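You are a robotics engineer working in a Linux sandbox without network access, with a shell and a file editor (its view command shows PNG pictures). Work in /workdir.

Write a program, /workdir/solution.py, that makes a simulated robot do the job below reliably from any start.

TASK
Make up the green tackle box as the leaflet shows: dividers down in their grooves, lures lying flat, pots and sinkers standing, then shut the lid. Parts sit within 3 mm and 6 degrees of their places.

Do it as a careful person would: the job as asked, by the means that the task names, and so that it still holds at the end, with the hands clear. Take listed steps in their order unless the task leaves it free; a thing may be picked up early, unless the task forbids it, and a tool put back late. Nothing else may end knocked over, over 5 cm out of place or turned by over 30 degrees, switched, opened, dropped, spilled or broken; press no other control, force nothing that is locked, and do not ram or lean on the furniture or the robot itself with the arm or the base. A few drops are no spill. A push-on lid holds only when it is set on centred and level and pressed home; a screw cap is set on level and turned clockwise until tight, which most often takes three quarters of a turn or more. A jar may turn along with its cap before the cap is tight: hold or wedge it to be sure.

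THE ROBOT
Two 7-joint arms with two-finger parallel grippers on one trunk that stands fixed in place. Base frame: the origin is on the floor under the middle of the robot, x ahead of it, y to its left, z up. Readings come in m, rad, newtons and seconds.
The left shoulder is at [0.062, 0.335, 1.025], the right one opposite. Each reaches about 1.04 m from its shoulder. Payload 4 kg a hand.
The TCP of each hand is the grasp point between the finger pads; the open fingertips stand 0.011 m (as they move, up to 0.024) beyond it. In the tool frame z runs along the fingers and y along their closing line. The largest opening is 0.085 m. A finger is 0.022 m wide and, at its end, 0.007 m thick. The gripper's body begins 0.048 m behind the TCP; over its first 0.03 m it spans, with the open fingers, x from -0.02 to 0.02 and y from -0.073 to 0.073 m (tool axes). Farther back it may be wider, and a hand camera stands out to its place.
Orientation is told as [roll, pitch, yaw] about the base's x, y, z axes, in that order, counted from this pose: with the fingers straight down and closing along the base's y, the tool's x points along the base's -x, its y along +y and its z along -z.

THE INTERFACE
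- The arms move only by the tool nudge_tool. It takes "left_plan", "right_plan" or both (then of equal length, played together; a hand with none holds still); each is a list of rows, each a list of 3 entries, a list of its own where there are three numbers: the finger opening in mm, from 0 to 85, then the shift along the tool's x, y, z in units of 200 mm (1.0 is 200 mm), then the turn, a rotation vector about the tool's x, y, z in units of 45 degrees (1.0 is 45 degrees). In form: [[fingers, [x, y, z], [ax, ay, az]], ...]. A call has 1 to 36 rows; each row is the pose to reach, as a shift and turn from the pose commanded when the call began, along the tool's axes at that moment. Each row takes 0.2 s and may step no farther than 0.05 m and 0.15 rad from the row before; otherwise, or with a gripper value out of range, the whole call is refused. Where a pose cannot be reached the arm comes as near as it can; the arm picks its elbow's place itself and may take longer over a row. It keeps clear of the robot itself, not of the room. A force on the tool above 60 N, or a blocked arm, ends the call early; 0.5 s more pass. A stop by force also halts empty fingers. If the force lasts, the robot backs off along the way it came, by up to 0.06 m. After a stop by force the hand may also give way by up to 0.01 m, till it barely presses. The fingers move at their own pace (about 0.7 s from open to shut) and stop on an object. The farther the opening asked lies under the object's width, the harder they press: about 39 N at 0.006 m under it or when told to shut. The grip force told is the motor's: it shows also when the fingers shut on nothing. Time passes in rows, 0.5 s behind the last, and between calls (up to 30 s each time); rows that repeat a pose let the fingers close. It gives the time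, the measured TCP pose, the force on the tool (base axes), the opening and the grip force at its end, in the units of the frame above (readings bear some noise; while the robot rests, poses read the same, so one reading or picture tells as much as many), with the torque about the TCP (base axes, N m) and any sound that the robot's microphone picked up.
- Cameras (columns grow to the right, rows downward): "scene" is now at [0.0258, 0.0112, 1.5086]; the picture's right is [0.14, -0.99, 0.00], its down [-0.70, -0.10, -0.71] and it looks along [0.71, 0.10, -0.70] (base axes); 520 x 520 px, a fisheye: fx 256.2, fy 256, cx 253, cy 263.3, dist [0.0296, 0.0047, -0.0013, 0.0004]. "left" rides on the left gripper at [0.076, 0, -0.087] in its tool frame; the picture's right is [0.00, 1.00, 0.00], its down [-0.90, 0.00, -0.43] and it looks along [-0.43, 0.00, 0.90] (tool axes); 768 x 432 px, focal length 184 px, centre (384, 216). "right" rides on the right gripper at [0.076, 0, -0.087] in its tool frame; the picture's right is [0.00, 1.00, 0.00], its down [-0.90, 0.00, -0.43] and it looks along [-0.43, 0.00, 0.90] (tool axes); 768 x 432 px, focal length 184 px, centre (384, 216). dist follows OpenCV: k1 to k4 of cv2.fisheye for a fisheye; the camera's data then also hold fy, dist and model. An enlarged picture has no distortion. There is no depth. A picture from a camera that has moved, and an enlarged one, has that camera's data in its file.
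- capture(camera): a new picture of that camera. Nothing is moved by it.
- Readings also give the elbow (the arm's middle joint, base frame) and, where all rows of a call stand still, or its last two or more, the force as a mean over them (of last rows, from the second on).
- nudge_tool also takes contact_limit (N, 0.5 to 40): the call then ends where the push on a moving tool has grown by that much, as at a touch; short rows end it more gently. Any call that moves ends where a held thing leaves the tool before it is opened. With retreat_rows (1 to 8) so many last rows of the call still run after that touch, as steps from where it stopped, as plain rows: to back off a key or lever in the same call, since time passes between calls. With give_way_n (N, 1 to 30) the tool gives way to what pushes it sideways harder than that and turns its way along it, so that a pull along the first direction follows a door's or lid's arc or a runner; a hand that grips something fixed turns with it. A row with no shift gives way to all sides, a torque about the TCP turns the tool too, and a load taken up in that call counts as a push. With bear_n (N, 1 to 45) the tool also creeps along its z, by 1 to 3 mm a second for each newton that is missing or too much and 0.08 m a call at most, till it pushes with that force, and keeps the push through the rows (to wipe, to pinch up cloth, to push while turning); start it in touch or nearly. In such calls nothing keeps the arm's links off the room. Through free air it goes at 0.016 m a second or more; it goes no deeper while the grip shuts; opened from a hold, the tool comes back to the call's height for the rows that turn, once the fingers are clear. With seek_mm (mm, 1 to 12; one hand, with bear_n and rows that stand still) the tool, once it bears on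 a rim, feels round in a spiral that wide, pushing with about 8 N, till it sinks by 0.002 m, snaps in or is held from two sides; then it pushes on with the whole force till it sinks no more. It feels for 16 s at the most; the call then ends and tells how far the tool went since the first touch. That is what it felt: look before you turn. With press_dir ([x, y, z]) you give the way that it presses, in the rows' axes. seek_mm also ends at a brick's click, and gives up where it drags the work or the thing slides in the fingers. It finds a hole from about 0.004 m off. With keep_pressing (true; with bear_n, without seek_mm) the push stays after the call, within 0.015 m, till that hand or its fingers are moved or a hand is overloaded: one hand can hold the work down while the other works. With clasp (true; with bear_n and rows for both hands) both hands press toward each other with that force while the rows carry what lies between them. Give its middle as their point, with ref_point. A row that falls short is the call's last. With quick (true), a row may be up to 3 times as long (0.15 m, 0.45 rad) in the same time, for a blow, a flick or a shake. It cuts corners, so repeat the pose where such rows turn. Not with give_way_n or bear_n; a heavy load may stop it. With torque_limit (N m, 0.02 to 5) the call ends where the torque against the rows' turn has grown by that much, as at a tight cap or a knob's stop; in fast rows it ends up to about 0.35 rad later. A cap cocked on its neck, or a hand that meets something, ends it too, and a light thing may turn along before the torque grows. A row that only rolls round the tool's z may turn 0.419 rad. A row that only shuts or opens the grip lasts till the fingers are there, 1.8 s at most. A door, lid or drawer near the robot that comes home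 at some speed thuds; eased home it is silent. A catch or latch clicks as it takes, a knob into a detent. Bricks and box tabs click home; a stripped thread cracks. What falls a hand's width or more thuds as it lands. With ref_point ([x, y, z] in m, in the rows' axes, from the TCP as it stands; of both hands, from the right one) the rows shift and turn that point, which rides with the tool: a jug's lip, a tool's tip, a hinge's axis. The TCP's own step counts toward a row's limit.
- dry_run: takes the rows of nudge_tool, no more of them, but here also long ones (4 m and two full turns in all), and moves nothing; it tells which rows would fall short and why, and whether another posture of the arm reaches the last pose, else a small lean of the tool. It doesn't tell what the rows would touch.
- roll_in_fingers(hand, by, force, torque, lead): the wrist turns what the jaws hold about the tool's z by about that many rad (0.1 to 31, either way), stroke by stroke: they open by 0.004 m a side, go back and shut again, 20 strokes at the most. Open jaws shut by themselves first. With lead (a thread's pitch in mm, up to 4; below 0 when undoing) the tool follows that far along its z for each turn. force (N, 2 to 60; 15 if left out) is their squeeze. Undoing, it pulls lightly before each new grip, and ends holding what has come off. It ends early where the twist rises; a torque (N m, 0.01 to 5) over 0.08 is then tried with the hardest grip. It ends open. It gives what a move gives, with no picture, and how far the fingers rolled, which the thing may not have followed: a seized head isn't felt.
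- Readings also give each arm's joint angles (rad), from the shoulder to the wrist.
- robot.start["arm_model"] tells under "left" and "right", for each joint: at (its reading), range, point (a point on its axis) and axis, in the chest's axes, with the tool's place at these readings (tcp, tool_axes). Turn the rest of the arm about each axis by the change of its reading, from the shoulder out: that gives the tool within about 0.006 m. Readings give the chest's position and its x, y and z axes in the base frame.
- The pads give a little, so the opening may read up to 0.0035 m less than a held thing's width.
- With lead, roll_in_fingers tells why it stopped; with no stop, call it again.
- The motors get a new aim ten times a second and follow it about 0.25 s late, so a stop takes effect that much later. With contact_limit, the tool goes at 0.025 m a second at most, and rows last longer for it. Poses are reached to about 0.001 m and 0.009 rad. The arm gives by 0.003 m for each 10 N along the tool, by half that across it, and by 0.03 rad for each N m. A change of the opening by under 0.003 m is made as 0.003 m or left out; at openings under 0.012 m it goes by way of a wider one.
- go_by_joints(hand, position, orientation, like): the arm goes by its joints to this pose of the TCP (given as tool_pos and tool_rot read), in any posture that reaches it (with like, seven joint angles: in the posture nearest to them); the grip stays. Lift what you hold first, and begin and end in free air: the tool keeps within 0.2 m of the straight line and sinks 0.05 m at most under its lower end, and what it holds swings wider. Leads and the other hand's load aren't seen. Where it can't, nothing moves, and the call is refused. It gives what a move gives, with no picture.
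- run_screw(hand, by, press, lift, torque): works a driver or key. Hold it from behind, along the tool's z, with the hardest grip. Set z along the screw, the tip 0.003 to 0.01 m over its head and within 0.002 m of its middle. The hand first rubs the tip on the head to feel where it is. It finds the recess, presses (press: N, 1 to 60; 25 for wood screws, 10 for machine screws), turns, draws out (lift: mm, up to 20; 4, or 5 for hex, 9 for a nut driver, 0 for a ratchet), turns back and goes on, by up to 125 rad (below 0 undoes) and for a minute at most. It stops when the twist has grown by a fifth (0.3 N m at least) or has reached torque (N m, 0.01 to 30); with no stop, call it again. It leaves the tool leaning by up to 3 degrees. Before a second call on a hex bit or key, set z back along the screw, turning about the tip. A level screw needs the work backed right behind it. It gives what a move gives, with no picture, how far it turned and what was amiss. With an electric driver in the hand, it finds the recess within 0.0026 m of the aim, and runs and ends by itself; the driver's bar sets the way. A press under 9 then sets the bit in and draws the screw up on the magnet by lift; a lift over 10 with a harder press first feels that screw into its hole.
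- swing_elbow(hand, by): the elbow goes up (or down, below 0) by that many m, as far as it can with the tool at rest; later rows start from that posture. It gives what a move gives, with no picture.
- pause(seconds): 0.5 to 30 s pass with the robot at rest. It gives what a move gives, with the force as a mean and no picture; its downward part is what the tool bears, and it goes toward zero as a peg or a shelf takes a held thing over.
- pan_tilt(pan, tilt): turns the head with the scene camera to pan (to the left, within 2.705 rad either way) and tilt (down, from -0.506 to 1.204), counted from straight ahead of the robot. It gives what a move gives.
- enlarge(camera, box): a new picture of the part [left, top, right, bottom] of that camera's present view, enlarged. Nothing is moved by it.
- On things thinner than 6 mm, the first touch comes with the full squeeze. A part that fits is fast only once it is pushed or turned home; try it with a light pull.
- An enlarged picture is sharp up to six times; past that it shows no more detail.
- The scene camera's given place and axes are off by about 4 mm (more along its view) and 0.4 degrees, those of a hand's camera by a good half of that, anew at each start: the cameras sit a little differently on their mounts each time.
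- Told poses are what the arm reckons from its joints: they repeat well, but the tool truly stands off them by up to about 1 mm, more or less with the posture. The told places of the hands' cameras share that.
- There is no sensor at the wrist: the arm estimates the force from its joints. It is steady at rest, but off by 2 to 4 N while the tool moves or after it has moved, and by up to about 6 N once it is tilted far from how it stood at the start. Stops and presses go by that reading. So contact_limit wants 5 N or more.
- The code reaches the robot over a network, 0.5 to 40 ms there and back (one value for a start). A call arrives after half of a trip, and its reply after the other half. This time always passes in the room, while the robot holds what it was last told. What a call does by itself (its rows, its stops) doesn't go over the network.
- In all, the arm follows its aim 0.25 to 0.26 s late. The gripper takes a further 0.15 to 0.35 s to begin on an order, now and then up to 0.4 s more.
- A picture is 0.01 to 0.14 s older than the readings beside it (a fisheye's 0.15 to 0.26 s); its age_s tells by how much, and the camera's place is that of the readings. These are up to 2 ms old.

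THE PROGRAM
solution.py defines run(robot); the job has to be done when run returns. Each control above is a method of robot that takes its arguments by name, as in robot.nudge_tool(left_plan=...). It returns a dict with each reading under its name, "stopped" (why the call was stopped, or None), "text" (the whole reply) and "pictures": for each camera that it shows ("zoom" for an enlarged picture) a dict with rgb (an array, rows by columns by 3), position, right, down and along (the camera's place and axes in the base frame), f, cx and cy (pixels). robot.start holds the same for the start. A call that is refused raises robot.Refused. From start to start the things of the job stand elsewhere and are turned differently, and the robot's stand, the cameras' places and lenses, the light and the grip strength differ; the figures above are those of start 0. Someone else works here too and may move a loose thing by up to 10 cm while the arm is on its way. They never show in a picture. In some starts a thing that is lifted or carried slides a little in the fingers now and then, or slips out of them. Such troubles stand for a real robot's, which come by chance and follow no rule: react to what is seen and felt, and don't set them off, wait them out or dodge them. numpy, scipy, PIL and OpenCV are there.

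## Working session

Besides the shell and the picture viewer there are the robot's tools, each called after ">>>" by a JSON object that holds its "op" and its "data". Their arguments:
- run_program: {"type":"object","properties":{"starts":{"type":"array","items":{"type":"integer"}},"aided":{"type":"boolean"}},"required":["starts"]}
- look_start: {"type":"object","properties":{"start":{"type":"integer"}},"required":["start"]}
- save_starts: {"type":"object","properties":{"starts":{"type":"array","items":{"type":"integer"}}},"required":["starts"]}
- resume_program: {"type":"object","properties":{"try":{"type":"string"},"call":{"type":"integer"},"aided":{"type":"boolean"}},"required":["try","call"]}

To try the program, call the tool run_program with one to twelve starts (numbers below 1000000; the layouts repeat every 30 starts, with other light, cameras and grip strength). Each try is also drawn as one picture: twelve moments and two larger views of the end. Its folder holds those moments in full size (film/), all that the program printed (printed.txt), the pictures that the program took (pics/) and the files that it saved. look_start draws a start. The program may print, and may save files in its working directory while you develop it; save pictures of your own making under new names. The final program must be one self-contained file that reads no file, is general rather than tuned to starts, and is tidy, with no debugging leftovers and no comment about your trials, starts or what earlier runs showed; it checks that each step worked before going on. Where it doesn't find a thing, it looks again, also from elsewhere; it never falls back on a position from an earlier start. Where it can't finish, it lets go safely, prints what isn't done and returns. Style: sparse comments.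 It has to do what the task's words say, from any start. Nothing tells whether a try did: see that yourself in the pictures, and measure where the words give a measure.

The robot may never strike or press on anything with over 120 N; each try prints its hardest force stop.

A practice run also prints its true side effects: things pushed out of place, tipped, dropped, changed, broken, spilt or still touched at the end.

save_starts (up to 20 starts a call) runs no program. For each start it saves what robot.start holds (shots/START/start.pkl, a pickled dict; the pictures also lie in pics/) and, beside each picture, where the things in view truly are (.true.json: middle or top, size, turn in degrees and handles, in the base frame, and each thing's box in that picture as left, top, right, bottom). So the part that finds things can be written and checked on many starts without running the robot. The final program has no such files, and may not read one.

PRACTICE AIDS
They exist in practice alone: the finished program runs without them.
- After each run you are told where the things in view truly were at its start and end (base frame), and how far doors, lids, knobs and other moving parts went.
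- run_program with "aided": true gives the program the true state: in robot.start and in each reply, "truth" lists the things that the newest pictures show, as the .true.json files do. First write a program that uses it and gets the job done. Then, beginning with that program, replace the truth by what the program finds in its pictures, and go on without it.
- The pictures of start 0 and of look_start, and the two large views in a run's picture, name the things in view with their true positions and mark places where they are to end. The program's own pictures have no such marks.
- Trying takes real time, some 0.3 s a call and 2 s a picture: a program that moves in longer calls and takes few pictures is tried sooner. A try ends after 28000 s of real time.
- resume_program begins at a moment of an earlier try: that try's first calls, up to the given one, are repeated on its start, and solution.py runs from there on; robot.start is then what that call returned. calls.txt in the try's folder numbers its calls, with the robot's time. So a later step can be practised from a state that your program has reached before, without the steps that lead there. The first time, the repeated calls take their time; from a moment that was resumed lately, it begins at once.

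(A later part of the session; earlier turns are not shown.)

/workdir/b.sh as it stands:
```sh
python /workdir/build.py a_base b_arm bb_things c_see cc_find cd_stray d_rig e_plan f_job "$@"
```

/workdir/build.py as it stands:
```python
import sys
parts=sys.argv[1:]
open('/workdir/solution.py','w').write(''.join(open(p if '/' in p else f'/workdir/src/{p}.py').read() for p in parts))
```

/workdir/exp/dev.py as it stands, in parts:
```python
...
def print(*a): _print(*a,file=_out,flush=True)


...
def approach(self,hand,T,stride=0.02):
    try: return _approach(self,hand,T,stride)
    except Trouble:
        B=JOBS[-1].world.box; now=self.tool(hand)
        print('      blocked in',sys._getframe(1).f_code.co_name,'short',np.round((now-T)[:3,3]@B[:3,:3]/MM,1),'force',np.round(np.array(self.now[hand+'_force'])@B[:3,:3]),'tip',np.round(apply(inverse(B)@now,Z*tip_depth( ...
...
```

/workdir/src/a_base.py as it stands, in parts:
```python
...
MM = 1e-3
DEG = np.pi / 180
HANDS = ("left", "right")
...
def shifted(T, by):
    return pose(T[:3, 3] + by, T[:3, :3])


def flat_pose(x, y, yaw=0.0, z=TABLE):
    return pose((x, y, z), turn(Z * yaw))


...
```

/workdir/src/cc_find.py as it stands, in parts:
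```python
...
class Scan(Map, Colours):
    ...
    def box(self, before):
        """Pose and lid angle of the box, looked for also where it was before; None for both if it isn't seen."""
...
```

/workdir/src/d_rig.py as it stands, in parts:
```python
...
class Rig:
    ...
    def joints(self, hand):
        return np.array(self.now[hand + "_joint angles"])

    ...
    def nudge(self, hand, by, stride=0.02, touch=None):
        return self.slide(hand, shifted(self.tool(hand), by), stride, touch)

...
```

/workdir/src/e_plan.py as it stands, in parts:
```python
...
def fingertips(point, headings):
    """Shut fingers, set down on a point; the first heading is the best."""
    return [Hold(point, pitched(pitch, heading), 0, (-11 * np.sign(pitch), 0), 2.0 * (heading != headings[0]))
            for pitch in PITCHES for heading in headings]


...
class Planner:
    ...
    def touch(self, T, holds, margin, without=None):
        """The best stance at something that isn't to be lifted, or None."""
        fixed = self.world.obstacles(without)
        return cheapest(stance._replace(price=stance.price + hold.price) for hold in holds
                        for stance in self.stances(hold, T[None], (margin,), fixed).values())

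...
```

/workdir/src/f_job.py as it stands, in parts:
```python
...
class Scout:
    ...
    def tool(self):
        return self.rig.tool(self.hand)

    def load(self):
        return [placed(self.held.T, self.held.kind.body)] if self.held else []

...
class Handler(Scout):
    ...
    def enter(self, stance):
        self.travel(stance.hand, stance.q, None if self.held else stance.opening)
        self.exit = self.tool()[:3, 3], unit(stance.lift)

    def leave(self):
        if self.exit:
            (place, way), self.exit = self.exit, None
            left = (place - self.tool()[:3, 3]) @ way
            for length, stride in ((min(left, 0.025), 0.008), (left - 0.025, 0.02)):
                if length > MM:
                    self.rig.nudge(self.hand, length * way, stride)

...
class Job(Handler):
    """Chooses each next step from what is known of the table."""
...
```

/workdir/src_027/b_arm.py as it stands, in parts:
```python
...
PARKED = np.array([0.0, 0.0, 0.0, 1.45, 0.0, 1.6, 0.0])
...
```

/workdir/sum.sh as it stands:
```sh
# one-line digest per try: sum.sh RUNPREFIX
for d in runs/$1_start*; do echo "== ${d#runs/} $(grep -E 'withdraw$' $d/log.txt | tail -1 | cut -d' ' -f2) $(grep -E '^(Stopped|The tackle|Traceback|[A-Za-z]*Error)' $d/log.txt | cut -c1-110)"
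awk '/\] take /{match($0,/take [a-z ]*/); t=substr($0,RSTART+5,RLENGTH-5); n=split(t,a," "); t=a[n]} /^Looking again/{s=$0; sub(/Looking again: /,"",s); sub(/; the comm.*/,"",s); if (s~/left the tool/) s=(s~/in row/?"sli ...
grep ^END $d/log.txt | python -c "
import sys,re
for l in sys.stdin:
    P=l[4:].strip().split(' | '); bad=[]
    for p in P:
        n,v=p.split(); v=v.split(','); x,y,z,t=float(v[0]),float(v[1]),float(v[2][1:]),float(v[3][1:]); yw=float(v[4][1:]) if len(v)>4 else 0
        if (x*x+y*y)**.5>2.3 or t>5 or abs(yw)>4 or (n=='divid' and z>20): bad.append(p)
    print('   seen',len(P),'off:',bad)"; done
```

>>> {"op": "run_program", "data": {"starts": [144,145,146,147,148,149,150,151,152,153,154,155], "aided": true}}

```text
start 144: the program ran to its end; ended at 965 s after 766 calls; force stops 0; side effects: none; picture: runs/049_start144/film.png
truly, at the start (base frame, m): green tackle box middle [0.465, 0.064, 0.757], turned -14.0 degrees; box divider middle [0.404, 0.361, 0.761], turned -92.0 degrees; box divider middle [0.402, 0.327, 0.761], turned -92.0 degrees; box divider middle [0.401, 0.293, 0.761], turned -92.0 degrees; box divider middle [0.399, 0.259, 0.761], turned -92.0 degrees; box divider middle [0.398, 0.225, 0.761], turned -92.0 degrees; box divider middle [0.396, 0.191, 0.761], turned -92.0 degrees; green minnow lure middle [0.625, 0.379, 0.748], turned 178.0 degrees; white popper lure middle [0.453, 0.435, 0.748], turned 37.0 degrees; orange crank lure middle [0.634, 0.306, 0.748], turned 96.0 degrees; yellow shot pot middle [0.402, -0.4, 0.753], turned -173.0 degrees; blue swivel pot middle [0.456, -0.059, 0.753], turned -114.0 degrees; red bead pot middle [0.56, -0.122, 0.753], turned -127.0 degrees; bell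 sinker middle [0.403, -0.289, 0.753], turned -37.0 degrees; bell sinker middle [0.611, -0.212, 0.753], turned -157.0 degrees; bell sinker middle [0.691, -0.197, 0.753], turned -127.0 degrees
truly, at the end (base frame, m): green tackle box middle [0.487, 0.027, 0.757], turned -14.0 degrees; box divider middle [0.471, 0.062, 0.759], turned 166.0 degrees; box divider middle [0.588, 0.034, 0.759], turned 166.0 degrees; box divider middle [0.564, 0.039, 0.759], turned 166.0 degrees; box divider middle [0.387, 0.021, 0.759], turned 166.0 degrees; box divider middle [0.433, 0.01, 0.759], turned -14.0 degrees; box divider middle [0.504, -0.006, 0.759], turned -14.0 degrees; green minnow lure middle [0.425, 0.073, 0.752], turned 166.0 degrees; white popper lure middle [0.55, -0.019, 0.752], turned 166.0 degrees; orange crank lure middle [0.469, 0.002, 0.752], turned 165.0 degrees; yellow shot pot middle [0.494, 0.057, 0.757], turned -139.0 degrees; blue swivel pot middle [0.541, 0.045, 0.757], turned -173.0 degrees; red bead pot middle [0.411, 0.016, 0.757], turned -125.0 degrees; bell sinker middle [0.375, 0.025, 0.757], turned -92.0 degrees; bell sinker middle [0.576, 0.037, 0.757], turned 175.0 degrees; bell sinker middle [0.599, 0.03, 0.757], turned -72.0 degrees

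start 145: the program ran to its end; ended at 1742 s after 1258 calls; force stops 0; side effects: none; picture: runs/049_start145/film.png
truly, at the start (base frame, m): green tackle box middle [0.363, 0.109, 0.757], turned -16.0 degrees; box divider middle [0.343, 0.431, 0.761], turned -105.0 degrees; box divider middle [0.334, 0.399, 0.761], turned -105.0 degrees; box divider middle [0.325, 0.366, 0.761], turned -105.0 degrees; box divider middle [0.316, 0.333, 0.761], turned -105.0 degrees; box divider middle [0.307, 0.3, 0.761], turned -105.0 degrees; box divider middle [0.299, 0.267, 0.761], turned -105.0 degrees; green minnow lure middle [0.475, 0.294, 0.748], turned -111.0 degrees; white popper lure middle [0.554, 0.139, 0.748], turned -101.0 degrees; orange crank lure middle [0.55, 0.296, 0.748], turned 48.0 degrees; yellow shot pot middle [0.439, -0.054, 0.753], turned -139.0 degrees; blue swivel pot middle [0.533, -0.001, 0.753], turned -140.0 degrees; red bead pot middle [0.323, -0.264, 0.753], turned -132.0 degrees; bell sinker middle [0.313, -0.025, 0.753], turned -118.0 degrees; bell sinker middle [0.428, -0.272, 0.753], turned 0.0 degrees; bell sinker middle [0.444, -0.108, 0.753], turned -91.0 degrees
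truly, at the end (base frame, m): green tackle box middle [0.386, 0.071, 0.757], turned -16.0 degrees; box divider middle [0.371, 0.106, 0.759], turned 164.0 degrees; box divider middle [0.463, 0.08, 0.759], turned 164.0 degrees; box divider middle [0.486, 0.073, 0.759], turned 164.0 degrees; box divider middle [0.286, 0.069, 0.759], turned 165.0 degrees; box divider middle [0.402, 0.037, 0.759], turned 165.0 degrees; box divider middle [0.332, 0.056, 0.759], turned -16.0 degrees; green minnow lure middle [0.325, 0.12, 0.752], turned -17.0 degrees; white popper lure middle [0.449, 0.022, 0.752], turned -15.0 degrees; orange crank lure middle [0.367, 0.047, 0.752], turned -16.0 degrees; yellow shot pot middle [0.396, 0.1, 0.757], turned 162.0 degrees; blue swivel pot middle [0.441, 0.087, 0.757], turned -174.0 degrees; red bead pot middle [0.311, 0.061, 0.757], turned -173.0 degrees; bell sinker middle [0.274, 0.072, 0.757], turned -164.0 degrees; bell sinker middle [0.499, 0.072, 0.757], turned 101.0 degrees; bell sinker middle [0.474, 0.078, 0.757], turned 131.0 degrees

start 146: the program ran to its end; ended at 918 s after 692 calls; force stops 0; side effects: none; picture: runs/049_start146/film.png
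truly, at the start (base frame, m): green tackle box middle [0.649, -0.089, 0.757], turned 167.0 degrees; box divider middle [0.526, 0.3, 0.761], turned -112.0 degrees; box divider middle [0.514, 0.269, 0.761], turned -112.0 degrees; box divider middle [0.501, 0.237, 0.761], turned -112.0 degrees; box divider middle [0.488, 0.206, 0.761], turned -112.0 degrees; box divider middle [0.475, 0.174, 0.761], turned -112.0 degrees; box divider middle [0.463, 0.143, 0.761], turned -112.0 degrees; green minnow lure middle [0.616, 0.11, 0.748], turned 146.0 degrees; white popper lure middle [0.65, 0.411, 0.748], turned 163.0 degrees; orange crank lure middle [0.689, 0.225, 0.748], turned -162.0 degrees; yellow shot pot middle [0.442, -0.076, 0.753], turned 170.0 degrees; blue swivel pot middle [0.697, -0.218, 0.753], turned -119.0 degrees; red bead pot middle [0.521, -0.314, 0.753], turned 79.0 degrees; bell sinker middle [0.461, -0.136, 0.753], turned 63.0 degrees; bell sinker middle [0.582, -0.25, 0.753], turned -39.0 degrees; bell sinker middle [0.697, -0.328, 0.753], turned 76.0 degrees
truly, at the end (base frame, m): green tackle box middle [0.649, -0.09, 0.757], turned 166.0 degrees; box divider middle [0.633, -0.055, 0.759], turned -14.0 degrees; box divider middle [0.703, -0.073, 0.759], turned -13.0 degrees; box divider middle [0.749, -0.084, 0.759], turned -14.0 degrees; box divider middle [0.549, -0.096, 0.759], turned -14.0 degrees; box divider middle [0.572, -0.101, 0.759], turned -14.0 degrees; box divider middle [0.666, -0.124, 0.759], turned -14.0 degrees; green minnow lure middle [0.712, -0.135, 0.752], turned 167.0 degrees; white popper lure middle [0.586, -0.044, 0.752], turned 167.0 degrees; orange crank lure middle [0.667, -0.066, 0.752], turned 166.0 degrees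; yellow shot pot middle [0.643, -0.118, 0.757], turned 121.0 degrees; blue swivel pot middle [0.595, -0.107, 0.757], turned 179.0 degrees; red bead pot middle [0.728, -0.078, 0.757], turned 97.0 degrees; bell sinker middle [0.536, -0.093, 0.757], turned 67.0 degrees; bell sinker middle [0.762, -0.087, 0.757], turned -112.0 degrees; bell sinker middle [0.56, -0.099, 0.757], turned -28.0 degrees

start 147: the program ran to its end; ended at 1942 s after 1061 calls; force stops 0; side effects: tb swivel on the floor; picture: runs/049_start147/film.png
truly, at the start (base frame, m): green tackle box middle [0.539, 0.079, 0.757], turned 90.0 degrees; box divider middle [0.474, 0.428, 0.761], turned -95.0 degrees; box divider middle [0.47, 0.394, 0.761], turned -95.0 degrees; box divider middle [0.467, 0.36, 0.761], turned -95.0 degrees; box divider middle [0.464, 0.326, 0.761], turned -95.0 degrees; box divider middle [0.461, 0.293, 0.761], turned -95.0 degrees; box divider middle [0.457, 0.259, 0.761], turned -95.0 degrees; green minnow lure middle [0.642, 0.335, 0.748], turned 76.0 degrees; white popper lure middle [0.673, 0.125, 0.748], turned -165.0 degrees; orange crank lure middle [0.678, 0.218, 0.748], turned -42.0 degrees; yellow shot pot middle [0.559, -0.211, 0.753], turned -140.0 degrees; blue swivel pot middle [0.419, 0.113, 0.753], turned -109.0 degrees; red bead pot middle [0.681, -0.167, 0.753], turned 123.0 degrees; bell sinker middle [0.519, -0.15, 0.753], turned 143.0 degrees; bell sinker middle [0.62, -0.231, 0.753], turned -11.0 degrees; bell sinker middle [0.628, -0.384, 0.753], turned 131.0 degrees
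truly, at the end (base frame, m): green tackle box middle [0.561, 0.042, 0.757], turned 90.0 degrees; box divider middle [0.531, 0.018, 0.759], turned -90.0 degrees; box divider middle [0.59, 0.066, 0.759], turned -90.0 degrees; box divider middle [0.531, 0.114, 0.759], turned -90.0 degrees; box divider middle [0.531, 0.138, 0.759], turned -90.0 degrees; box divider middle [0.59, -0.006, 0.759], turned -90.0 degrees; box divider middle [0.59, -0.054, 0.759], turned -90.0 degrees; green minnow lure middle [0.532, -0.031, 0.752], turned -90.0 degrees; white popper lure middle [0.59, 0.114, 0.752], turned 90.0 degrees; orange crank lure middle [0.591, 0.028, 0.752], turned -90.0 degrees; yellow shot pot middle [0.531, 0.041, 0.757], turned -93.0 degrees; blue swivel pot middle [-0.217, -0.786, 0.014], turned -76.0 degrees; red bead pot middle [0.681, -0.167, 0.753], turned 123.0 degrees; bell sinker middle [0.519, -0.15, 0.753], turned 143.0 degrees; bell sinker middle [0.62, -0.231, 0.753], turned -11.0 degrees; bell sinker middle [0.628, -0.384, 0.753], turned 131.0 degrees

start 148: the program ran to its end; ended at 1582 s after 963 calls; force stops 0; side effects: none; picture: runs/049_start148/film.png
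truly, at the start (base frame, m): green tackle box middle [0.57, -0.032, 0.757], turned 115.0 degrees; box divider middle [0.453, 0.338, 0.761], turned -81.0 degrees; box divider middle [0.459, 0.304, 0.761], turned -81.0 degrees; box divider middle [0.464, 0.271, 0.761], turned -81.0 degrees; box divider middle [0.469, 0.237, 0.761], turned -81.0 degrees; box divider middle [0.475, 0.203, 0.761], turned -81.0 degrees; box divider middle [0.48, 0.17, 0.761], turned -81.0 degrees; green minnow lure middle [0.38, 0.411, 0.748], turned 121.0 degrees; white popper lure middle [0.359, 0.013, 0.748], turned -91.0 degrees; orange crank lure middle [0.621, 0.365, 0.748], turned -31.0 degrees; yellow shot pot middle [0.454, -0.312, 0.753], turned 144.0 degrees; blue swivel pot middle [0.369, -0.122, 0.753], turned -24.0 degrees; red bead pot middle [0.367, -0.257, 0.753], turned -173.0 degrees; bell sinker middle [0.52, -0.409, 0.753], turned -171.0 degrees; bell sinker middle [0.417, -0.097, 0.753], turned 87.0 degrees; bell sinker middle [0.631, -0.221, 0.753], turned -91.0 degrees
truly, at the end (base frame, m): green tackle box middle [0.568, -0.032, 0.757], turned 116.0 degrees; box divider middle [0.5, 0.042, 0.759], turned -65.0 degrees; box divider middle [0.637, -0.106, 0.759], turned 116.0 degrees; box divider middle [0.616, -0.063, 0.759], turned 116.0 degrees; box divider middle [0.51, 0.02, 0.759], turned -64.0 degrees; box divider middle [0.584, 0.002, 0.759], turned 116.0 degrees; box divider middle [0.552, -0.066, 0.759], turned -64.0 degrees; green minnow lure middle [0.572, -0.11, 0.752], turned -65.0 degrees; white popper lure middle [0.564, 0.045, 0.752], turned -65.0 degrees; orange crank lure middle [0.6, -0.031, 0.752], turned -64.0 degrees; yellow shot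 pot middle [0.542, -0.045, 0.757], turned -132.0 degrees; blue swivel pot middle [0.521, -0.002, 0.757], turned 106.0 degrees; red bead pot middle [0.625, -0.084, 0.757], turned 143.0 degrees; bell sinker middle [0.495, 0.052, 0.757], turned -147.0 degrees; bell sinker middle [0.643, -0.117, 0.757], turned 2.0 degrees; bell sinker middle [0.506, 0.031, 0.757], turned -75.0 degrees

start 149: the program ran to its end; ended at 866 s after 684 calls; force stops 0; side effects: none; picture: runs/049_start149/film.png
truly, at the start (base frame, m): green tackle box middle [0.64, 0.04, 0.757], turned 96.0 degrees; box divider middle [0.439, 0.452, 0.761], turned -112.0 degrees; box divider middle [0.427, 0.421, 0.761], turned -112.0 degrees; box divider middle [0.414, 0.389, 0.761], turned -112.0 degrees; box divider middle [0.402, 0.358, 0.761], turned -112.0 degrees; box divider middle [0.389, 0.326, 0.761], turned -112.0 degrees; box divider middle [0.377, 0.295, 0.761], turned -112.0 degrees; green minnow lure middle [0.494, 0.18, 0.748], turned -95.0 degrees; white popper lure middle [0.568, 0.38, 0.748], turned 41.0 degrees; orange crank lure middle [0.518, 0.305, 0.748], turned -33.0 degrees; yellow shot pot middle [0.503, -0.11, 0.753], turned 137.0 degrees; blue swivel pot middle [0.377, -0.233, 0.753], turned -24.0 degrees; red bead pot middle [0.521, -0.228, 0.753], turned 90.0 degrees; bell sinker middle [0.483, -0.049, 0.753], turned -165.0 degrees; bell sinker middle [0.377, 0.147, 0.753], turned 167.0 degrees; bell sinker middle [0.381, -0.008, 0.753], turned 5.0 degrees
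truly, at the end (base frame, m): green tackle box middle [0.64, 0.04, 0.757], turned 96.0 degrees; box divider middle [0.614, 0.013, 0.759], turned -84.0 degrees; box divider middle [0.603, 0.109, 0.759], turned -84.0 degrees; box divider middle [0.6, 0.133, 0.759], turned -84.0 degrees; box divider middle [0.666, 0.067, 0.759], turned -84.0 degrees; box divider middle [0.675, -0.005, 0.759], turned 96.0 degrees; box divider middle [0.68, -0.052, 0.759], turned 96.0 degrees; green minnow lure middle [0.618, -0.035, 0.752], turned 95.0 degrees; white popper lure middle [0.662, 0.114, 0.752], turned -86.0 degrees; orange crank lure middle [0.67, 0.031, 0.752], turned -85.0 degrees; yellow shot pot middle [0.612, 0.037, 0.757], turned 12.0 degrees; blue swivel pot middle [0.606, 0.085, 0.757], turned 16.0 degrees; red bead pot middle [0.677, -0.029, 0.757], turned 133.0 degrees; bell sinker middle [0.599, 0.146, 0.757], turned 101.0 degrees; bell sinker middle [0.6, 0.121, 0.757], turned -159.0 degrees; bell sinker middle [0.681, -0.065, 0.757], turned -114.0 degrees

start 150: the program ran to its end; ended at 774 s after 606 calls; force stops 0; side effects: none; picture: runs/049_start150/film.png
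truly, at the start (base frame, m): green tackle box middle [0.657, 0.117, 0.757], turned -129.0 degrees; box divider middle [0.478, 0.464, 0.761], turned -98.0 degrees; box divider middle [0.473, 0.43, 0.761], turned -98.0 degrees; box divider middle [0.468, 0.397, 0.761], turned -98.0 degrees; box divider middle [0.463, 0.363, 0.761], turned -98.0 degrees; box divider middle [0.459, 0.329, 0.761], turned -98.0 degrees; box divider middle [0.454, 0.296, 0.761], turned -98.0 degrees; green minnow lure middle [0.586, 0.337, 0.748], turned -15.0 degrees; white popper lure middle [0.591, 0.497, 0.748], turned -43.0 degrees; orange crank lure middle [0.677, 0.458, 0.748], turned 148.0 degrees; yellow shot pot middle [0.708, -0.286, 0.753], turned -88.0 degrees; blue swivel pot middle [0.699, -0.2, 0.753], turned 10.0 degrees; red bead pot middle [0.566, -0.145, 0.753], turned -104.0 degrees; bell sinker middle [0.462, 0.075, 0.753], turned 171.0 degrees; bell sinker middle [0.455, -0.043, 0.753], turned 18.0 degrees; bell sinker middle [0.58, -0.071, 0.753], turned 3.0 degrees
truly, at the end (base frame, m): green tackle box middle [0.657, 0.119, 0.757], turned -129.0 degrees; box divider middle [0.695, 0.118, 0.759], turned 51.0 degrees; box divider middle [0.635, 0.044, 0.759], turned 51.0 degrees; box divider middle [0.619, 0.026, 0.759], turned 51.0 degrees; box divider middle [0.695, 0.212, 0.759], turned -129.0 degrees; box divider middle [0.665, 0.174, 0.759], turned -130.0 degrees; box divider middle [0.619, 0.119, 0.759], turned -130.0 degrees; green minnow lure middle [0.725, 0.154, 0.752], turned -129.0 degrees; white popper lure middle [0.586, 0.085, 0.752], turned 50.0 degrees; orange crank lure middle [0.641, 0.148, 0.752], turned -130.0 degrees; yellow shot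 pot middle [0.68, 0.099, 0.757], turned -150.0 degrees; blue swivel pot middle [0.649, 0.063, 0.757], turned 13.0 degrees; red bead pot middle [0.681, 0.193, 0.757], turned -40.0 degrees; bell sinker middle [0.702, 0.222, 0.757], turned 175.0 degrees; bell sinker middle [0.627, 0.034, 0.757], turned 106.0 degrees; bell sinker middle [0.611, 0.016, 0.757], turned 14.0 degrees

start 151: the program ran to its end; ended at 1299 s after 954 calls; force stops 0; side effects: none; picture: runs/049_start151/film.png
truly, at the start (base frame, m): green tackle box middle [0.587, 0.086, 0.757], turned -86.0 degrees; box divider middle [0.401, 0.455, 0.761], turned -73.0 degrees; box divider middle [0.411, 0.422, 0.761], turned -73.0 degrees; box divider middle [0.421, 0.39, 0.761], turned -73.0 degrees; box divider middle [0.432, 0.357, 0.761], turned -73.0 degrees; box divider middle [0.442, 0.325, 0.761], turned -73.0 degrees; box divider middle [0.452, 0.293, 0.761], turned -73.0 degrees; green minnow lure middle [0.439, 0.173, 0.748], turned 144.0 degrees; white popper lure middle [0.625, 0.279, 0.748], turned 89.0 degrees; orange crank lure middle [0.605, 0.481, 0.748], turned 121.0 degrees; yellow shot pot middle [0.764, -0.03, 0.753], turned 116.0 degrees; blue swivel pot middle [0.626, -0.321, 0.753], turned 155.0 degrees; red bead pot middle [0.698, 0.079, 0.753], turned -2.0 degrees; bell sinker middle [0.445, 0.09, 0.753], turned -84.0 degrees; bell sinker middle [0.627, -0.261, 0.753], turned -31.0 degrees; bell sinker middle [0.626, -0.074, 0.753], turned -127.0 degrees
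truly, at the end (base frame, m): green tackle box middle [0.587, 0.086, 0.757], turned -87.0 degrees; box divider middle [0.559, 0.06, 0.759], turned -87.0 degrees; box divider middle [0.555, 0.132, 0.759], turned -87.0 degrees; box divider middle [0.552, 0.18, 0.759], turned -87.0 degrees; box divider middle [0.621, -0.008, 0.759], turned 94.0 degrees; box divider middle [0.62, 0.015, 0.759], turned 93.0 degrees; box divider middle [0.614, 0.111, 0.759], turned 93.0 degrees; green minnow lure middle [0.612, 0.159, 0.752], turned 89.0 degrees; white popper lure middle [0.562, 0.013, 0.752], turned 94.0 degrees; orange crank lure middle [0.556, 0.096, 0.752], turned 94.0 degrees; yellow shot pot middle [0.616, 0.087, 0.757], turned -161.0 degrees; blue swivel pot middle [0.619, 0.04, 0.757], turned -88.0 degrees; red bead pot middle [0.554, 0.154, 0.757], turned -124.0 degrees; bell sinker middle [0.622, 0.004, 0.757], turned -38.0 degrees; bell sinker middle [0.623, -0.021, 0.757], turned 66.0 degrees; bell sinker middle [0.552, 0.192, 0.757], turned -149.0 degrees

start 152: the program ran to its end; ended at 1381 s after 981 calls; force stops 0; side effects: none; picture: runs/049_start152/film.png
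truly, at the start (base frame, m): green tackle box middle [0.656, 0.035, 0.757], turned 32.0 degrees; box divider middle [0.463, 0.284, 0.761], turned -88.0 degrees; box divider middle [0.464, 0.25, 0.761], turned -88.0 degrees; box divider middle [0.465, 0.216, 0.761], turned -88.0 degrees; box divider middle [0.466, 0.182, 0.761], turned -88.0 degrees; box divider middle [0.468, 0.148, 0.761], turned -88.0 degrees; box divider middle [0.469, 0.114, 0.761], turned -88.0 degrees; green minnow lure middle [0.581, 0.288, 0.748], turned -71.0 degrees; white popper lure middle [0.668, 0.398, 0.748], turned -78.0 degrees; orange crank lure middle [0.514, 0.379, 0.748], turned 11.0 degrees; yellow shot pot middle [0.729, -0.177, 0.753], turned -101.0 degrees; blue swivel pot middle [0.599, -0.144, 0.753], turned -121.0 degrees; red bead pot middle [0.738, -0.372, 0.753], turned 35.0 degrees; bell sinker middle [0.537, -0.193, 0.753], turned -71.0 degrees; bell sinker middle [0.492, -0.187, 0.753], turned -102.0 degrees; bell sinker middle [0.765, -0.326, 0.753], turned 90.0 degrees
truly, at the end (base frame, m): green tackle box middle [0.611, 0.035, 0.757], turned 32.0 degrees; box divider middle [0.647, 0.023, 0.759], turned -148.0 degrees; box divider middle [0.677, 0.111, 0.759], turned -148.0 degrees; box divider middle [0.656, 0.098, 0.759], turned -148.0 degrees; box divider middle [0.575, 0.048, 0.759], turned -148.0 degrees; box divider middle [0.546, -0.041, 0.759], turned 32.0 degrees; box divider middle [0.586, -0.015, 0.759], turned 32.0 degrees; green minnow lure middle [0.534, 0.022, 0.752], turned -149.0 degrees; white popper lure middle [0.688, 0.048, 0.752], turned -148.0 degrees; orange crank lure middle [0.617, 0.004, 0.752], turned 30.0 degrees; yellow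 shot pot middle [0.596, 0.061, 0.757], turned -50.0 degrees; blue swivel pot middle [0.637, 0.086, 0.757], turned -71.0 degrees; red bead pot middle [0.565, -0.028, 0.757], turned -13.0 degrees; bell sinker middle [0.534, -0.047, 0.757], turned -72.0 degrees; bell sinker middle [0.687, 0.118, 0.757], turned -72.0 degrees; bell sinker middle [0.667, 0.105, 0.757], turned -159.0 degrees

start 153: the program ran to its end; ended at 2528 s after 1357 calls; force stops 0; side effects: none; picture: runs/049_start153/film.png
truly, at the start (base frame, m): green tackle box middle [0.482, -0.056, 0.757], turned -129.0 degrees; box divider middle [0.465, 0.375, 0.761], turned -83.0 degrees; box divider middle [0.469, 0.341, 0.761], turned -83.0 degrees; box divider middle [0.474, 0.308, 0.761], turned -83.0 degrees; box divider middle [0.478, 0.274, 0.761], turned -83.0 degrees; box divider middle [0.482, 0.24, 0.761], turned -83.0 degrees; box divider middle [0.487, 0.207, 0.761], turned -83.0 degrees; green minnow lure middle [0.577, 0.25, 0.748], turned -151.0 degrees; white popper lure middle [0.379, 0.167, 0.748], turned -179.0 degrees; orange crank lure middle [0.388, 0.404, 0.748], turned 93.0 degrees; yellow shot pot middle [0.662, -0.032, 0.753], turned -57.0 degrees; blue swivel pot middle [0.531, -0.29, 0.753], turned 88.0 degrees; red bead pot middle [0.433, -0.307, 0.753], turned -26.0 degrees; bell sinker middle [0.437, -0.248, 0.753], turned -145.0 degrees; bell sinker middle [0.645, 0.016, 0.753], turned 54.0 degrees; bell sinker middle [0.634, -0.251, 0.753], turned -33.0 degrees
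truly, at the end (base frame, m): green tackle box middle [0.481, -0.057, 0.757], turned -129.0 degrees; box divider middle [0.444, -0.057, 0.759], turned -129.0 degrees; box divider middle [0.489, -0.002, 0.759], turned -129.0 degrees; box divider middle [0.519, 0.036, 0.759], turned -129.0 degrees; box divider middle [0.443, -0.15, 0.759], turned 50.0 degrees; box divider middle [0.458, -0.132, 0.759], turned 51.0 degrees; box divider middle [0.52, -0.058, 0.759], turned 51.0 degrees; green minnow lure middle [0.549, -0.021, 0.752], turned -129.0 degrees; white popper lure middle [0.413, -0.093, 0.752], turned -132.0 degrees; orange crank lure middle [0.465, -0.03, 0.752], turned 50.0 degrees; yellow shot pot middle [0.504, -0.076, 0.757], turned 66.0 degrees; blue swivel pot middle [0.474, -0.113, 0.757], turned 53.0 degrees; red bead pot middle [0.506, 0.017, 0.757], turned 51.0 degrees; bell sinker middle [0.451, -0.141, 0.757], turned 85.0 degrees; bell sinker middle [0.519, 0.056, 0.752], turned -146.0 degrees; bell sinker middle [0.435, -0.16, 0.757], turned 109.0 degrees

start 154: the program ran to its end; ended at 851 s after 672 calls; force stops 0; side effects: none; picture: runs/049_start154/film.png
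truly, at the start (base frame, m): green tackle box middle [0.381, 0.009, 0.757], turned -71.0 degrees; box divider middle [0.372, 0.383, 0.761], turned -90.0 degrees; box divider middle [0.372, 0.349, 0.761], turned -90.0 degrees; box divider middle [0.372, 0.315, 0.761], turned -90.0 degrees; box divider middle [0.372, 0.281, 0.761], turned -90.0 degrees; box divider middle [0.372, 0.247, 0.761], turned -90.0 degrees; box divider middle [0.372, 0.213, 0.761], turned -90.0 degrees; green minnow lure middle [0.435, 0.231, 0.748], turned 102.0 degrees; white popper lure middle [0.295, 0.34, 0.748], turned 53.0 degrees; orange crank lure middle [0.525, 0.023, 0.748], turned 113.0 degrees; yellow shot pot middle [0.358, -0.381, 0.753], turned -92.0 degrees; blue swivel pot middle [0.542, 0.151, 0.753], turned -153.0 degrees; red bead pot middle [0.634, -0.101, 0.753], turned -64.0 degrees; bell sinker middle [0.54, -0.168, 0.753], turned 93.0 degrees; bell sinker middle [0.441, -0.379, 0.753], turned 111.0 degrees; bell sinker middle [0.473, -0.299, 0.753], turned 154.0 degrees
truly, at the end (base frame, m): green tackle box middle [0.359, -0.029, 0.757], turned -70.0 degrees; box divider middle [0.339, -0.062, 0.759], turned -70.0 degrees; box divider middle [0.299, 0.051, 0.759], turned -71.0 degrees; box divider middle [0.419, -0.11, 0.759], turned 110.0 degrees; box divider middle [0.315, 0.006, 0.759], turned -70.0 degrees; box divider middle [0.411, -0.087, 0.759], turned 110.0 degrees; box divider middle [0.378, 0.003, 0.759], turned 110.0 degrees; green minnow lure middle [0.363, 0.048, 0.752], turned -72.0 degrees; white popper lure middle [0.355, -0.107, 0.752], turned 106.0 degrees; orange crank lure middle [0.327, -0.029, 0.752], turned 110.0 degrees; yellow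 shot pot middle [0.387, -0.019, 0.757], turned -9.0 degrees; blue swivel pot middle [0.403, -0.065, 0.757], turned -161.0 degrees; red bead pot middle [0.307, 0.029, 0.757], turned -10.0 degrees; bell sinker middle [0.414, -0.098, 0.757], turned 98.0 degrees; bell sinker middle [0.422, -0.122, 0.757], turned 119.0 degrees; bell sinker middle [0.293, 0.064, 0.757], turned -21.0 degrees

start 155: the program ran to its end; ended at 1471 s after 1002 calls; force stops 0; side effects: none; picture: runs/049_start155/film.png
truly, at the start (base frame, m): green tackle box middle [0.507, 0.006, 0.757], turned -7.0 degrees; box divider middle [0.38, 0.426, 0.761], turned -71.0 degrees; box divider middle [0.391, 0.394, 0.761], turned -71.0 degrees; box divider middle [0.402, 0.362, 0.761], turned -71.0 degrees; box divider middle [0.413, 0.329, 0.761], turned -71.0 degrees; box divider middle [0.424, 0.297, 0.761], turned -71.0 degrees; box divider middle [0.434, 0.265, 0.761], turned -71.0 degrees; green minnow lure middle [0.6, 0.219, 0.748], turned 173.0 degrees; white popper lure middle [0.633, 0.329, 0.748], turned -37.0 degrees; orange crank lure middle [0.544, 0.262, 0.748], turned 2.0 degrees; yellow shot pot middle [0.352, -0.223, 0.753], turned 70.0 degrees; blue swivel pot middle [0.447, -0.24, 0.753], turned -115.0 degrees; red bead pot middle [0.458, -0.158, 0.753], turned -8.0 degrees; bell sinker middle [0.465, -0.112, 0.753], turned 170.0 degrees; bell sinker middle [0.435, -0.322, 0.753], turned -124.0 degrees; bell sinker middle [0.359, -0.15, 0.753], turned 1.0 degrees
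truly, at the end (base frame, m): green tackle box middle [0.509, 0.006, 0.757], turned -6.0 degrees; box divider middle [0.53, -0.026, 0.759], turned 173.0 degrees; box divider middle [0.458, -0.018, 0.759], turned 174.0 degrees; box divider middle [0.41, -0.013, 0.759], turned 173.0 degrees; box divider middle [0.608, 0.025, 0.759], turned 174.0 degrees; box divider middle [0.584, 0.027, 0.759], turned 174.0 degrees; box divider middle [0.488, 0.038, 0.759], turned 174.0 degrees; green minnow lure middle [0.443, 0.043, 0.752], turned 171.0 degrees; white popper lure middle [0.578, -0.032, 0.752], turned -8.0 degrees; orange crank lure middle [0.494, -0.022, 0.752], turned -8.0 degrees; yellow shot pot middle [0.512, 0.035, 0.757], turned 75.0 degrees; blue swivel pot middle [0.559, 0.029, 0.757], turned -91.0 degrees; red bead pot middle [0.434, -0.015, 0.757], turned -76.0 degrees; bell sinker middle [0.398, -0.011, 0.757], turned 117.0 degrees; bell sinker middle [0.62, 0.024, 0.757], turned -20.0 degrees; bell sinker middle [0.596, 0.025, 0.757], turned 46.0 degrees
```

```bash
cd /workdir; sh sum.sh 049 | cut -c1-420
```

```text
== 049_start144 962s] The tackle box is made up and shut.
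something is in the divider's way; 

   seen 15 off: []
== 049_start145 1739s] The tackle box is made up and shut.
no free way for the arm; no free way for the arm; no free way for the arm; no free way for the arm; no free way for the arm; no free way for the arm; slip popper; slip popper; slip minnow; the green minnow isn't where it was; SWINGSLIP sinker; SWINGSLIP sinker; slip sinker; 

   seen 15 off: ['bead 3,-0,z17,t0']
== 049_start146 915s] The tackle box is made up and shut.
no free way for the arm; no free way for the arm; no free way for the arm; 

   seen 15 off: []
== 049_start147 1938s] Stopped: too many tries to find everything. Not done: blue swivel pot, red bead pot, sinker, sinker, sinker, s
something is in the divider's way; slip divider; SWINGSLIP divider; it found no way there; nothing moved; SWINGSLIP pot; 

   seen 15 off: ['swive -874,751,z-726,t90', 'bead -137,-90,z13,t0', 'sinke -83,72,z13,t0', 'sinke -164,-29,z13,t0', 'sinke -317,-36,z13,t0']
== 049_start148 1579s] The tackle box is made up and shut.
SWINGSLIP divider; the fingers didn't get the hold they were after; the fingers didn't get the hold they were after; slip divider; 

   seen 15 off: []
== 049_start149 863s] The tackle box is made up and shut.

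   seen 15 off: []
== 049_start150 771s] The tackle box is made up and shut.

   seen 15 off: ['poppe -1,-4,z12,t25,y-1']
== 049_start151 1296s] The tackle box is made up and shut.
slip divider; SWINGSLIP pot; 

   seen 15 off: []
== 049_start152 1377s] The tackle box is made up and shut.
the divider isn't where it was; something is in the divider's way; something is in the divider's way; the divider isn't where it was; 

   seen 15 off: []
== 049_start153 2514s] Stopped: dev time limit. Not done: sinker, shutting the lid.
slip popper; slip sinker; 

   seen 15 off: ['sinke -3,-13,z12,t92']
== 049_start154 848s] The tackle box is made up and shut.

   seen 15 off: []
== 049_start155 1468s] The tackle box is made up and shut.
slip pot; SWINGSLIP sinker; SWINGSLIP sinker; 

   seen 15 off: []
```

```bash
cd /workdir && awk '/ check$/ && !s {s=1} s' runs/049_start150/log.txt | grep -v "book [0-5] " | cut -c1-150; python t32.py 049_start150 540 700 | cut -c1-250; tail -32 runs/049_start150/calls.txt | cut -c1-120
```

```text
[547 667s] check
[547 667s] inspect
      book 6 [-0.5 -1.3 -0. ] -0.5 q0.83 
      book 7 [-0.9 -0.6 -0. ] 0.9 q0.81 
      book 8 [0.4 0.1 0. ] 0.3 q0.75 
      book 9 [ 0.3  0.6 -0. ] -0.0 q0.77 
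      book 10 [-0.2 -0.8 -0. ] -0.0 q0.83 
      book 11 [-0.5  0.4 -0. ] -0.0 q0.85 
      book 12 [ 0.8  1.1 -0. ] 0.0 q0.88 
      book 13 [-0.2 -0.4 -0. ] 0.0 q0.89 
      book 14 [-0.1 -1.  -0. ] 0.0 q0.86 
[557 692s] flatten orange crank@[0.642 0.148 0.753] box[-12. -31.  12.]
      see q0.80 [1.2 1.1] t3
      see q0.75 [1.3 0.9] t3
      roll 0.7
[565 702s] flatten white popper@[0.589 0.083 0.752] box[ 71. -30.  12.]
      see q0.69 [ 0.1 -0.2] t3
      see q0.77 [-0.1 -0.4] t3
      roll 0.4
[574 716s] flatten green minnow@[0.726 0.155 0.752] box[-72.  30.  12.]
      see q0.77 [1.2 1.8] t3
      see q0.75 [0.3 1.2] t3
      roll 1.7
[582 728s] lower_lid right  
[594 748s] latch
   [598 766s] heard: click | stopped in row 6 (left hand): touch
   [600 769s] stopped in row 5 (left hand): touch
[602 771s] withdraw
The tackle box is made up and shut.
END divid 1,1,z19,t0 | divid -0,1,z19,t0 | divid -0,0,z19,t0 | divid 0,-0,z19,t0 | divid 0,1,z19,t0 | divid 0,0,z19,t0 | minno 2,1,z12,t3,y0 | poppe -
546 ['see_box', 'verify'] BOX [0.657, 0.119] -129.0 | minno -70,31,z12 t3 y0 | poppe 71,-30,z12 t3 y-1 | crank -12,-31,z12 t3 y-1 | shot 1,30,z17 t0 y-0 | swive 48,28,z17 t0 y-0 | bead -73,-28,z17 t0 y0 | sinke -108,-30,z17 t0 y-0 | sinke 85,30,z17 t
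604 ['run', '<module>'] poppe 71,-34,z12 t25 y-1
573 714.6 s nudge_tool
574 715.6 s nudge_tool
575 719.0 s go_by_joints
576 722.5 s go_by_joints
577 722.5 s enlarge
578 722.6 s enlarge
579 725.4 s nudge_tool
580 725.4 s enlarge
581 726.8 s nudge_tool
582 727.7 s nudge_tool
583 731.2 s go_by_joints
584 732.5 s nudge_tool
585 735.6 s go_by_joints
586 735.6 s enlarge
587 735.7 s enlarge
588 737.1 s nudge_tool
589 738.8 s nudge_tool
590 743.5 s nudge_tool
591 745.5 s nudge_tool
592 746.8 s nudge_tool
593 747.9 s nudge_tool
594 747.9 s enlarge
595 752.2 s go_by_joints
596 761.0 s go_by_joints
597 764.5 s nudge_tool
598 766.2 s nudge_tool
599 767.0 s nudge_tool
600 768.6 s nudge_tool
601 769.9 s nudge_tool
602 771.2 s nudge_tool
603 773.9 s go_by_joints
604 773.9 s capture
```

```bash
cd /workdir && python - <<'E'
import pickle
L=pickle.load(open('runs/049_start150/log.pkl','rb'))
for e in L:
    if 'pic' in e and e['n']>575:
        print(e['n'],e['by'][:2],[(t['name'][:12],t['centre'],t['yaw'],t.get('tilt')) for t in e['truth'] if 'popper' in t['name'] or 'tackle' in t['name']])
print([t for t in L[-1]['truth'] if 'tackle' in t['name']])
E
grep -h -A3 "\] latch" runs/04[2-9]*/log.txt | grep stopped | sed -E 's/\[[0-9]+ [0-9]+s\]//; s/\((left|right) hand\)//' | sort | uniq -c
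```

```text
577 ['see_box', 'hover'] [('green tackle', [0.657, 0.119, 0.757], -129.0, 0), ('white popper', [0.589, 0.083, 0.752], 50.0, 3)]
578 ['see', 'g'] [('green tackle', [0.657, 0.119, 0.757], -129.0, 0), ('white popper', [0.589, 0.083, 0.752], 50.0, 3)]
580 ['see', 'g'] [('green tackle', [0.657, 0.119, 0.757], -129.0, 0), ('white popper', [0.589, 0.083, 0.752], 50.0, 3)]
586 ['see_box', 'lower_lid'] [('green tackle', [0.657, 0.119, 0.757], -129.0, 0), ('white popper', [0.589, 0.083, 0.752], 50.0, 3)]
587 ['see_lid', 'lower_lid'] [('green tackle', [0.657, 0.119, 0.757], -129.0, 0), ('white popper', [0.589, 0.083, 0.752], 50.0, 3)]
594 ['see_lid', 'lower_lid'] [('green tackle', [0.657, 0.119, 0.757], -129.0, 0), ('white popper', [0.589, 0.083, 0.752], 50.0, 3)]
604 ['run', '<module>'] [('green tackle', [0.657, 0.119, 0.757], -129.0, 0), ('white popper', [0.586, 0.085, 0.752], 50.0, 25)]
[{'name': 'green tackle box', 'centre': [0.657, 0.119, 0.757], 'size': [0.246, 0.121, 0.034], 'yaw': -129.0, 'tilt': 0, 'foot_top_z': [0.74, 0.774]}]
     14     heard: click | stopped in row 6 : touch
      8     heard: click | stopped in row 7 : touch
      2     heard: click | stopped in row 8 : touch
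      1     stopped in row 4 : touch
     25     stopped in row 5 : touch
      1     stopped in row 7 : touch
```

```bash
cd /workdir && cat exp/init.py; echo ----; cat exp/x.py | head -40; grep -n "^cal" runs/049_start150/log.txt; python - <<'E'
import pickle
L=pickle.load(open('/workdir/runs/049_start150/log.pkl','rb'))
E
```

```text
def init_from_truth(robot):
    job=Job(robot)
    for h in HANDS: job.calibrate(h)
    job.survey(); robot.capture(camera='scene'); w=job.world; w.loose=[t for t in w.loose if not w.racked(t) and w.off_box(t.place)>0 and t.quality>0.6]
    t=[t for t in robot.truth if t['name'].endswith('tackle box')][0]; w.box[:2,3]=t['centre'][:2]
    for s,(k,r,n) in enumerate(LEAFLET):
        if any(k.name in u['name'] and np.linalg.norm(u['centre'][:2]-w.seat(s)[:2,3])<0.008 for u in robot.truth):
            w.packed[s]=inverse(w.box)@w.seat(s)
            if k.form=='lure':
                u=robot.things(k.name)[0]
                if np.cos(u['yaw']*DEG-yaw_of(w.box))<0: w.packed[s]=w.packed[s]@pose(rot=turn(Z*np.pi))
    job.prepared=True; print('packed',sorted(w.packed)); return job
def _run_rest(job):
    upset=False
    while not job.shut:
        try:
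            if upset: job.regroup()
            upset=False; job.step()
        except Trouble as e: print('Looking again',e); job.count("x",None,16); upset=True
    job.withdraw()
----

def main(robot):
    global TMAX
    TMAX=robot.last['t']+900
    job=init_from_truth(robot); w=job.world; rig=job.rig; P=job.planner
    seat0=World.seat
    w.loose=[]; w.packed={s:w.packed.get(s,inverse(w.box)@w.seat(s)) for s in range(15)}
    job.inspect()
    def seat(self,s): return shifted(seat0(self,s),-3*MM*self.box[:3,1]*(s in (12,14)))
    World.seat=seat
    job.inspect()
    try: _run_rest(job)
    except Stuck as e: print('Stuck',e)
1:cal left 0.87 [ 74.3  -0.6 -84. ]
2:cal right 0.9 [ 76.6  -0.5 -87. ]
```

```bash
cd /workdir && cat > exp/x.py <<'E'

def main(robot):
    job=Job(robot); w=job.world; rig=job.rig
    job.hand=min(HANDS,key=lambda h:np.abs(rig.joints(h)[:6]-PARKED[:6]).max()*-1)
    robot.capture(camera='scene'); t=[t for t in robot.truth if t['name'].endswith('tackle box')][0]
    w.front,w.wall=0.2,0.6; w.box=flat_pose(*t['centre'][:2],t['yaw']*DEG); w.lid=4*DEG
    def st(tag):
        robot.capture(camera='scene')
        print(tag,round(54+(job.tool()-T)[2,3]/MM,1),np.round(rig.now[job.hand+'_force']),[(u['name'].split()[1][:4],u.get('tilt'),u['centre']) if 'tackle' in u['name'] else u['tilt'] for u in robot.truth if 'lure' in u['name'] or 'tackle' in u['name']])
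    stance = job.planner.touch(w.box, fingertips((0, -55, 54), range(0, 360, 90)), 0)
    job.enter(stance); T=w.box@stance.hold.tool; h=job.hand
    st('hover')
    rig.approach(h, shifted(T, -6 * MM * Z)); st('near')
    for k in range(22):
        rig.nudge(h,-1*MM*Z,0.5*MM); st(f'step{k}')
        if abs(rig.now[h+'_force'][2])>30: break
    job.leave(); st('left')
E
sh b.sh exp/dev.py exp/x.py
```

```text
(no output)
```

>>> {"op": "resume_program", "data": {"try": "049_start150", "call": 593, "aided": true}}

```text
start 150: the program ran to its end; ended at 792 s after 56 calls; force stops 0; side effects: none; picture: runs/050_start150/film.png
truly, at the start (base frame, m): green tackle box middle [0.657, 0.117, 0.757], turned -129.0 degrees; box divider middle [0.478, 0.464, 0.761], turned -98.0 degrees; box divider middle [0.473, 0.43, 0.761], turned -98.0 degrees; box divider middle [0.468, 0.397, 0.761], turned -98.0 degrees; box divider middle [0.463, 0.363, 0.761], turned -98.0 degrees; box divider middle [0.459, 0.329, 0.761], turned -98.0 degrees; box divider middle [0.454, 0.296, 0.761], turned -98.0 degrees; green minnow lure middle [0.586, 0.337, 0.748], turned -15.0 degrees; white popper lure middle [0.591, 0.497, 0.748], turned -43.0 degrees; orange crank lure middle [0.677, 0.458, 0.748], turned 148.0 degrees; yellow shot pot middle [0.708, -0.286, 0.753], turned -88.0 degrees; blue swivel pot middle [0.699, -0.2, 0.753], turned 10.0 degrees; red bead pot middle [0.566, -0.145, 0.753], turned -104.0 degrees; bell sinker middle [0.462, 0.075, 0.753], turned 171.0 degrees; bell sinker middle [0.455, -0.043, 0.753], turned 18.0 degrees; bell sinker middle [0.58, -0.071, 0.753], turned 3.0 degrees
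truly, at the end (base frame, m): green tackle box middle [0.658, 0.118, 0.757], turned -129.0 degrees; box divider middle [0.695, 0.118, 0.759], turned 51.0 degrees; box divider middle [0.635, 0.044, 0.759], turned 51.0 degrees; box divider middle [0.619, 0.026, 0.759], turned 51.0 degrees; box divider middle [0.696, 0.212, 0.759], turned -129.0 degrees; box divider middle [0.666, 0.174, 0.759], turned -130.0 degrees; box divider middle [0.62, 0.118, 0.759], turned -130.0 degrees; green minnow lure middle [0.725, 0.154, 0.752], turned -129.0 degrees; white popper lure middle [0.59, 0.083, 0.752], turned 50.0 degrees; orange crank lure middle [0.642, 0.148, 0.752], turned -130.0 degrees; yellow shot pot middle [0.681, 0.099, 0.757], turned -150.0 degrees; blue swivel pot middle [0.65, 0.063, 0.757], turned 13.0 degrees; red bead pot middle [0.681, 0.193, 0.757], turned -41.0 degrees; bell sinker middle [0.704, 0.221, 0.757], turned 174.0 degrees; tackle box lid middle [0.656, 0.12, 0.776], turned to -0.0 degrees (shut 0.0, open 125.0); divider holder middle [0.466, 0.38, 0.747], turned -98.0 degrees
truly, parts that move: tackle box lid turns from 0 (shut) to 125 (open) degrees: 2.6 at the start, -0 to 2.6 on the way, -0 at the end
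```

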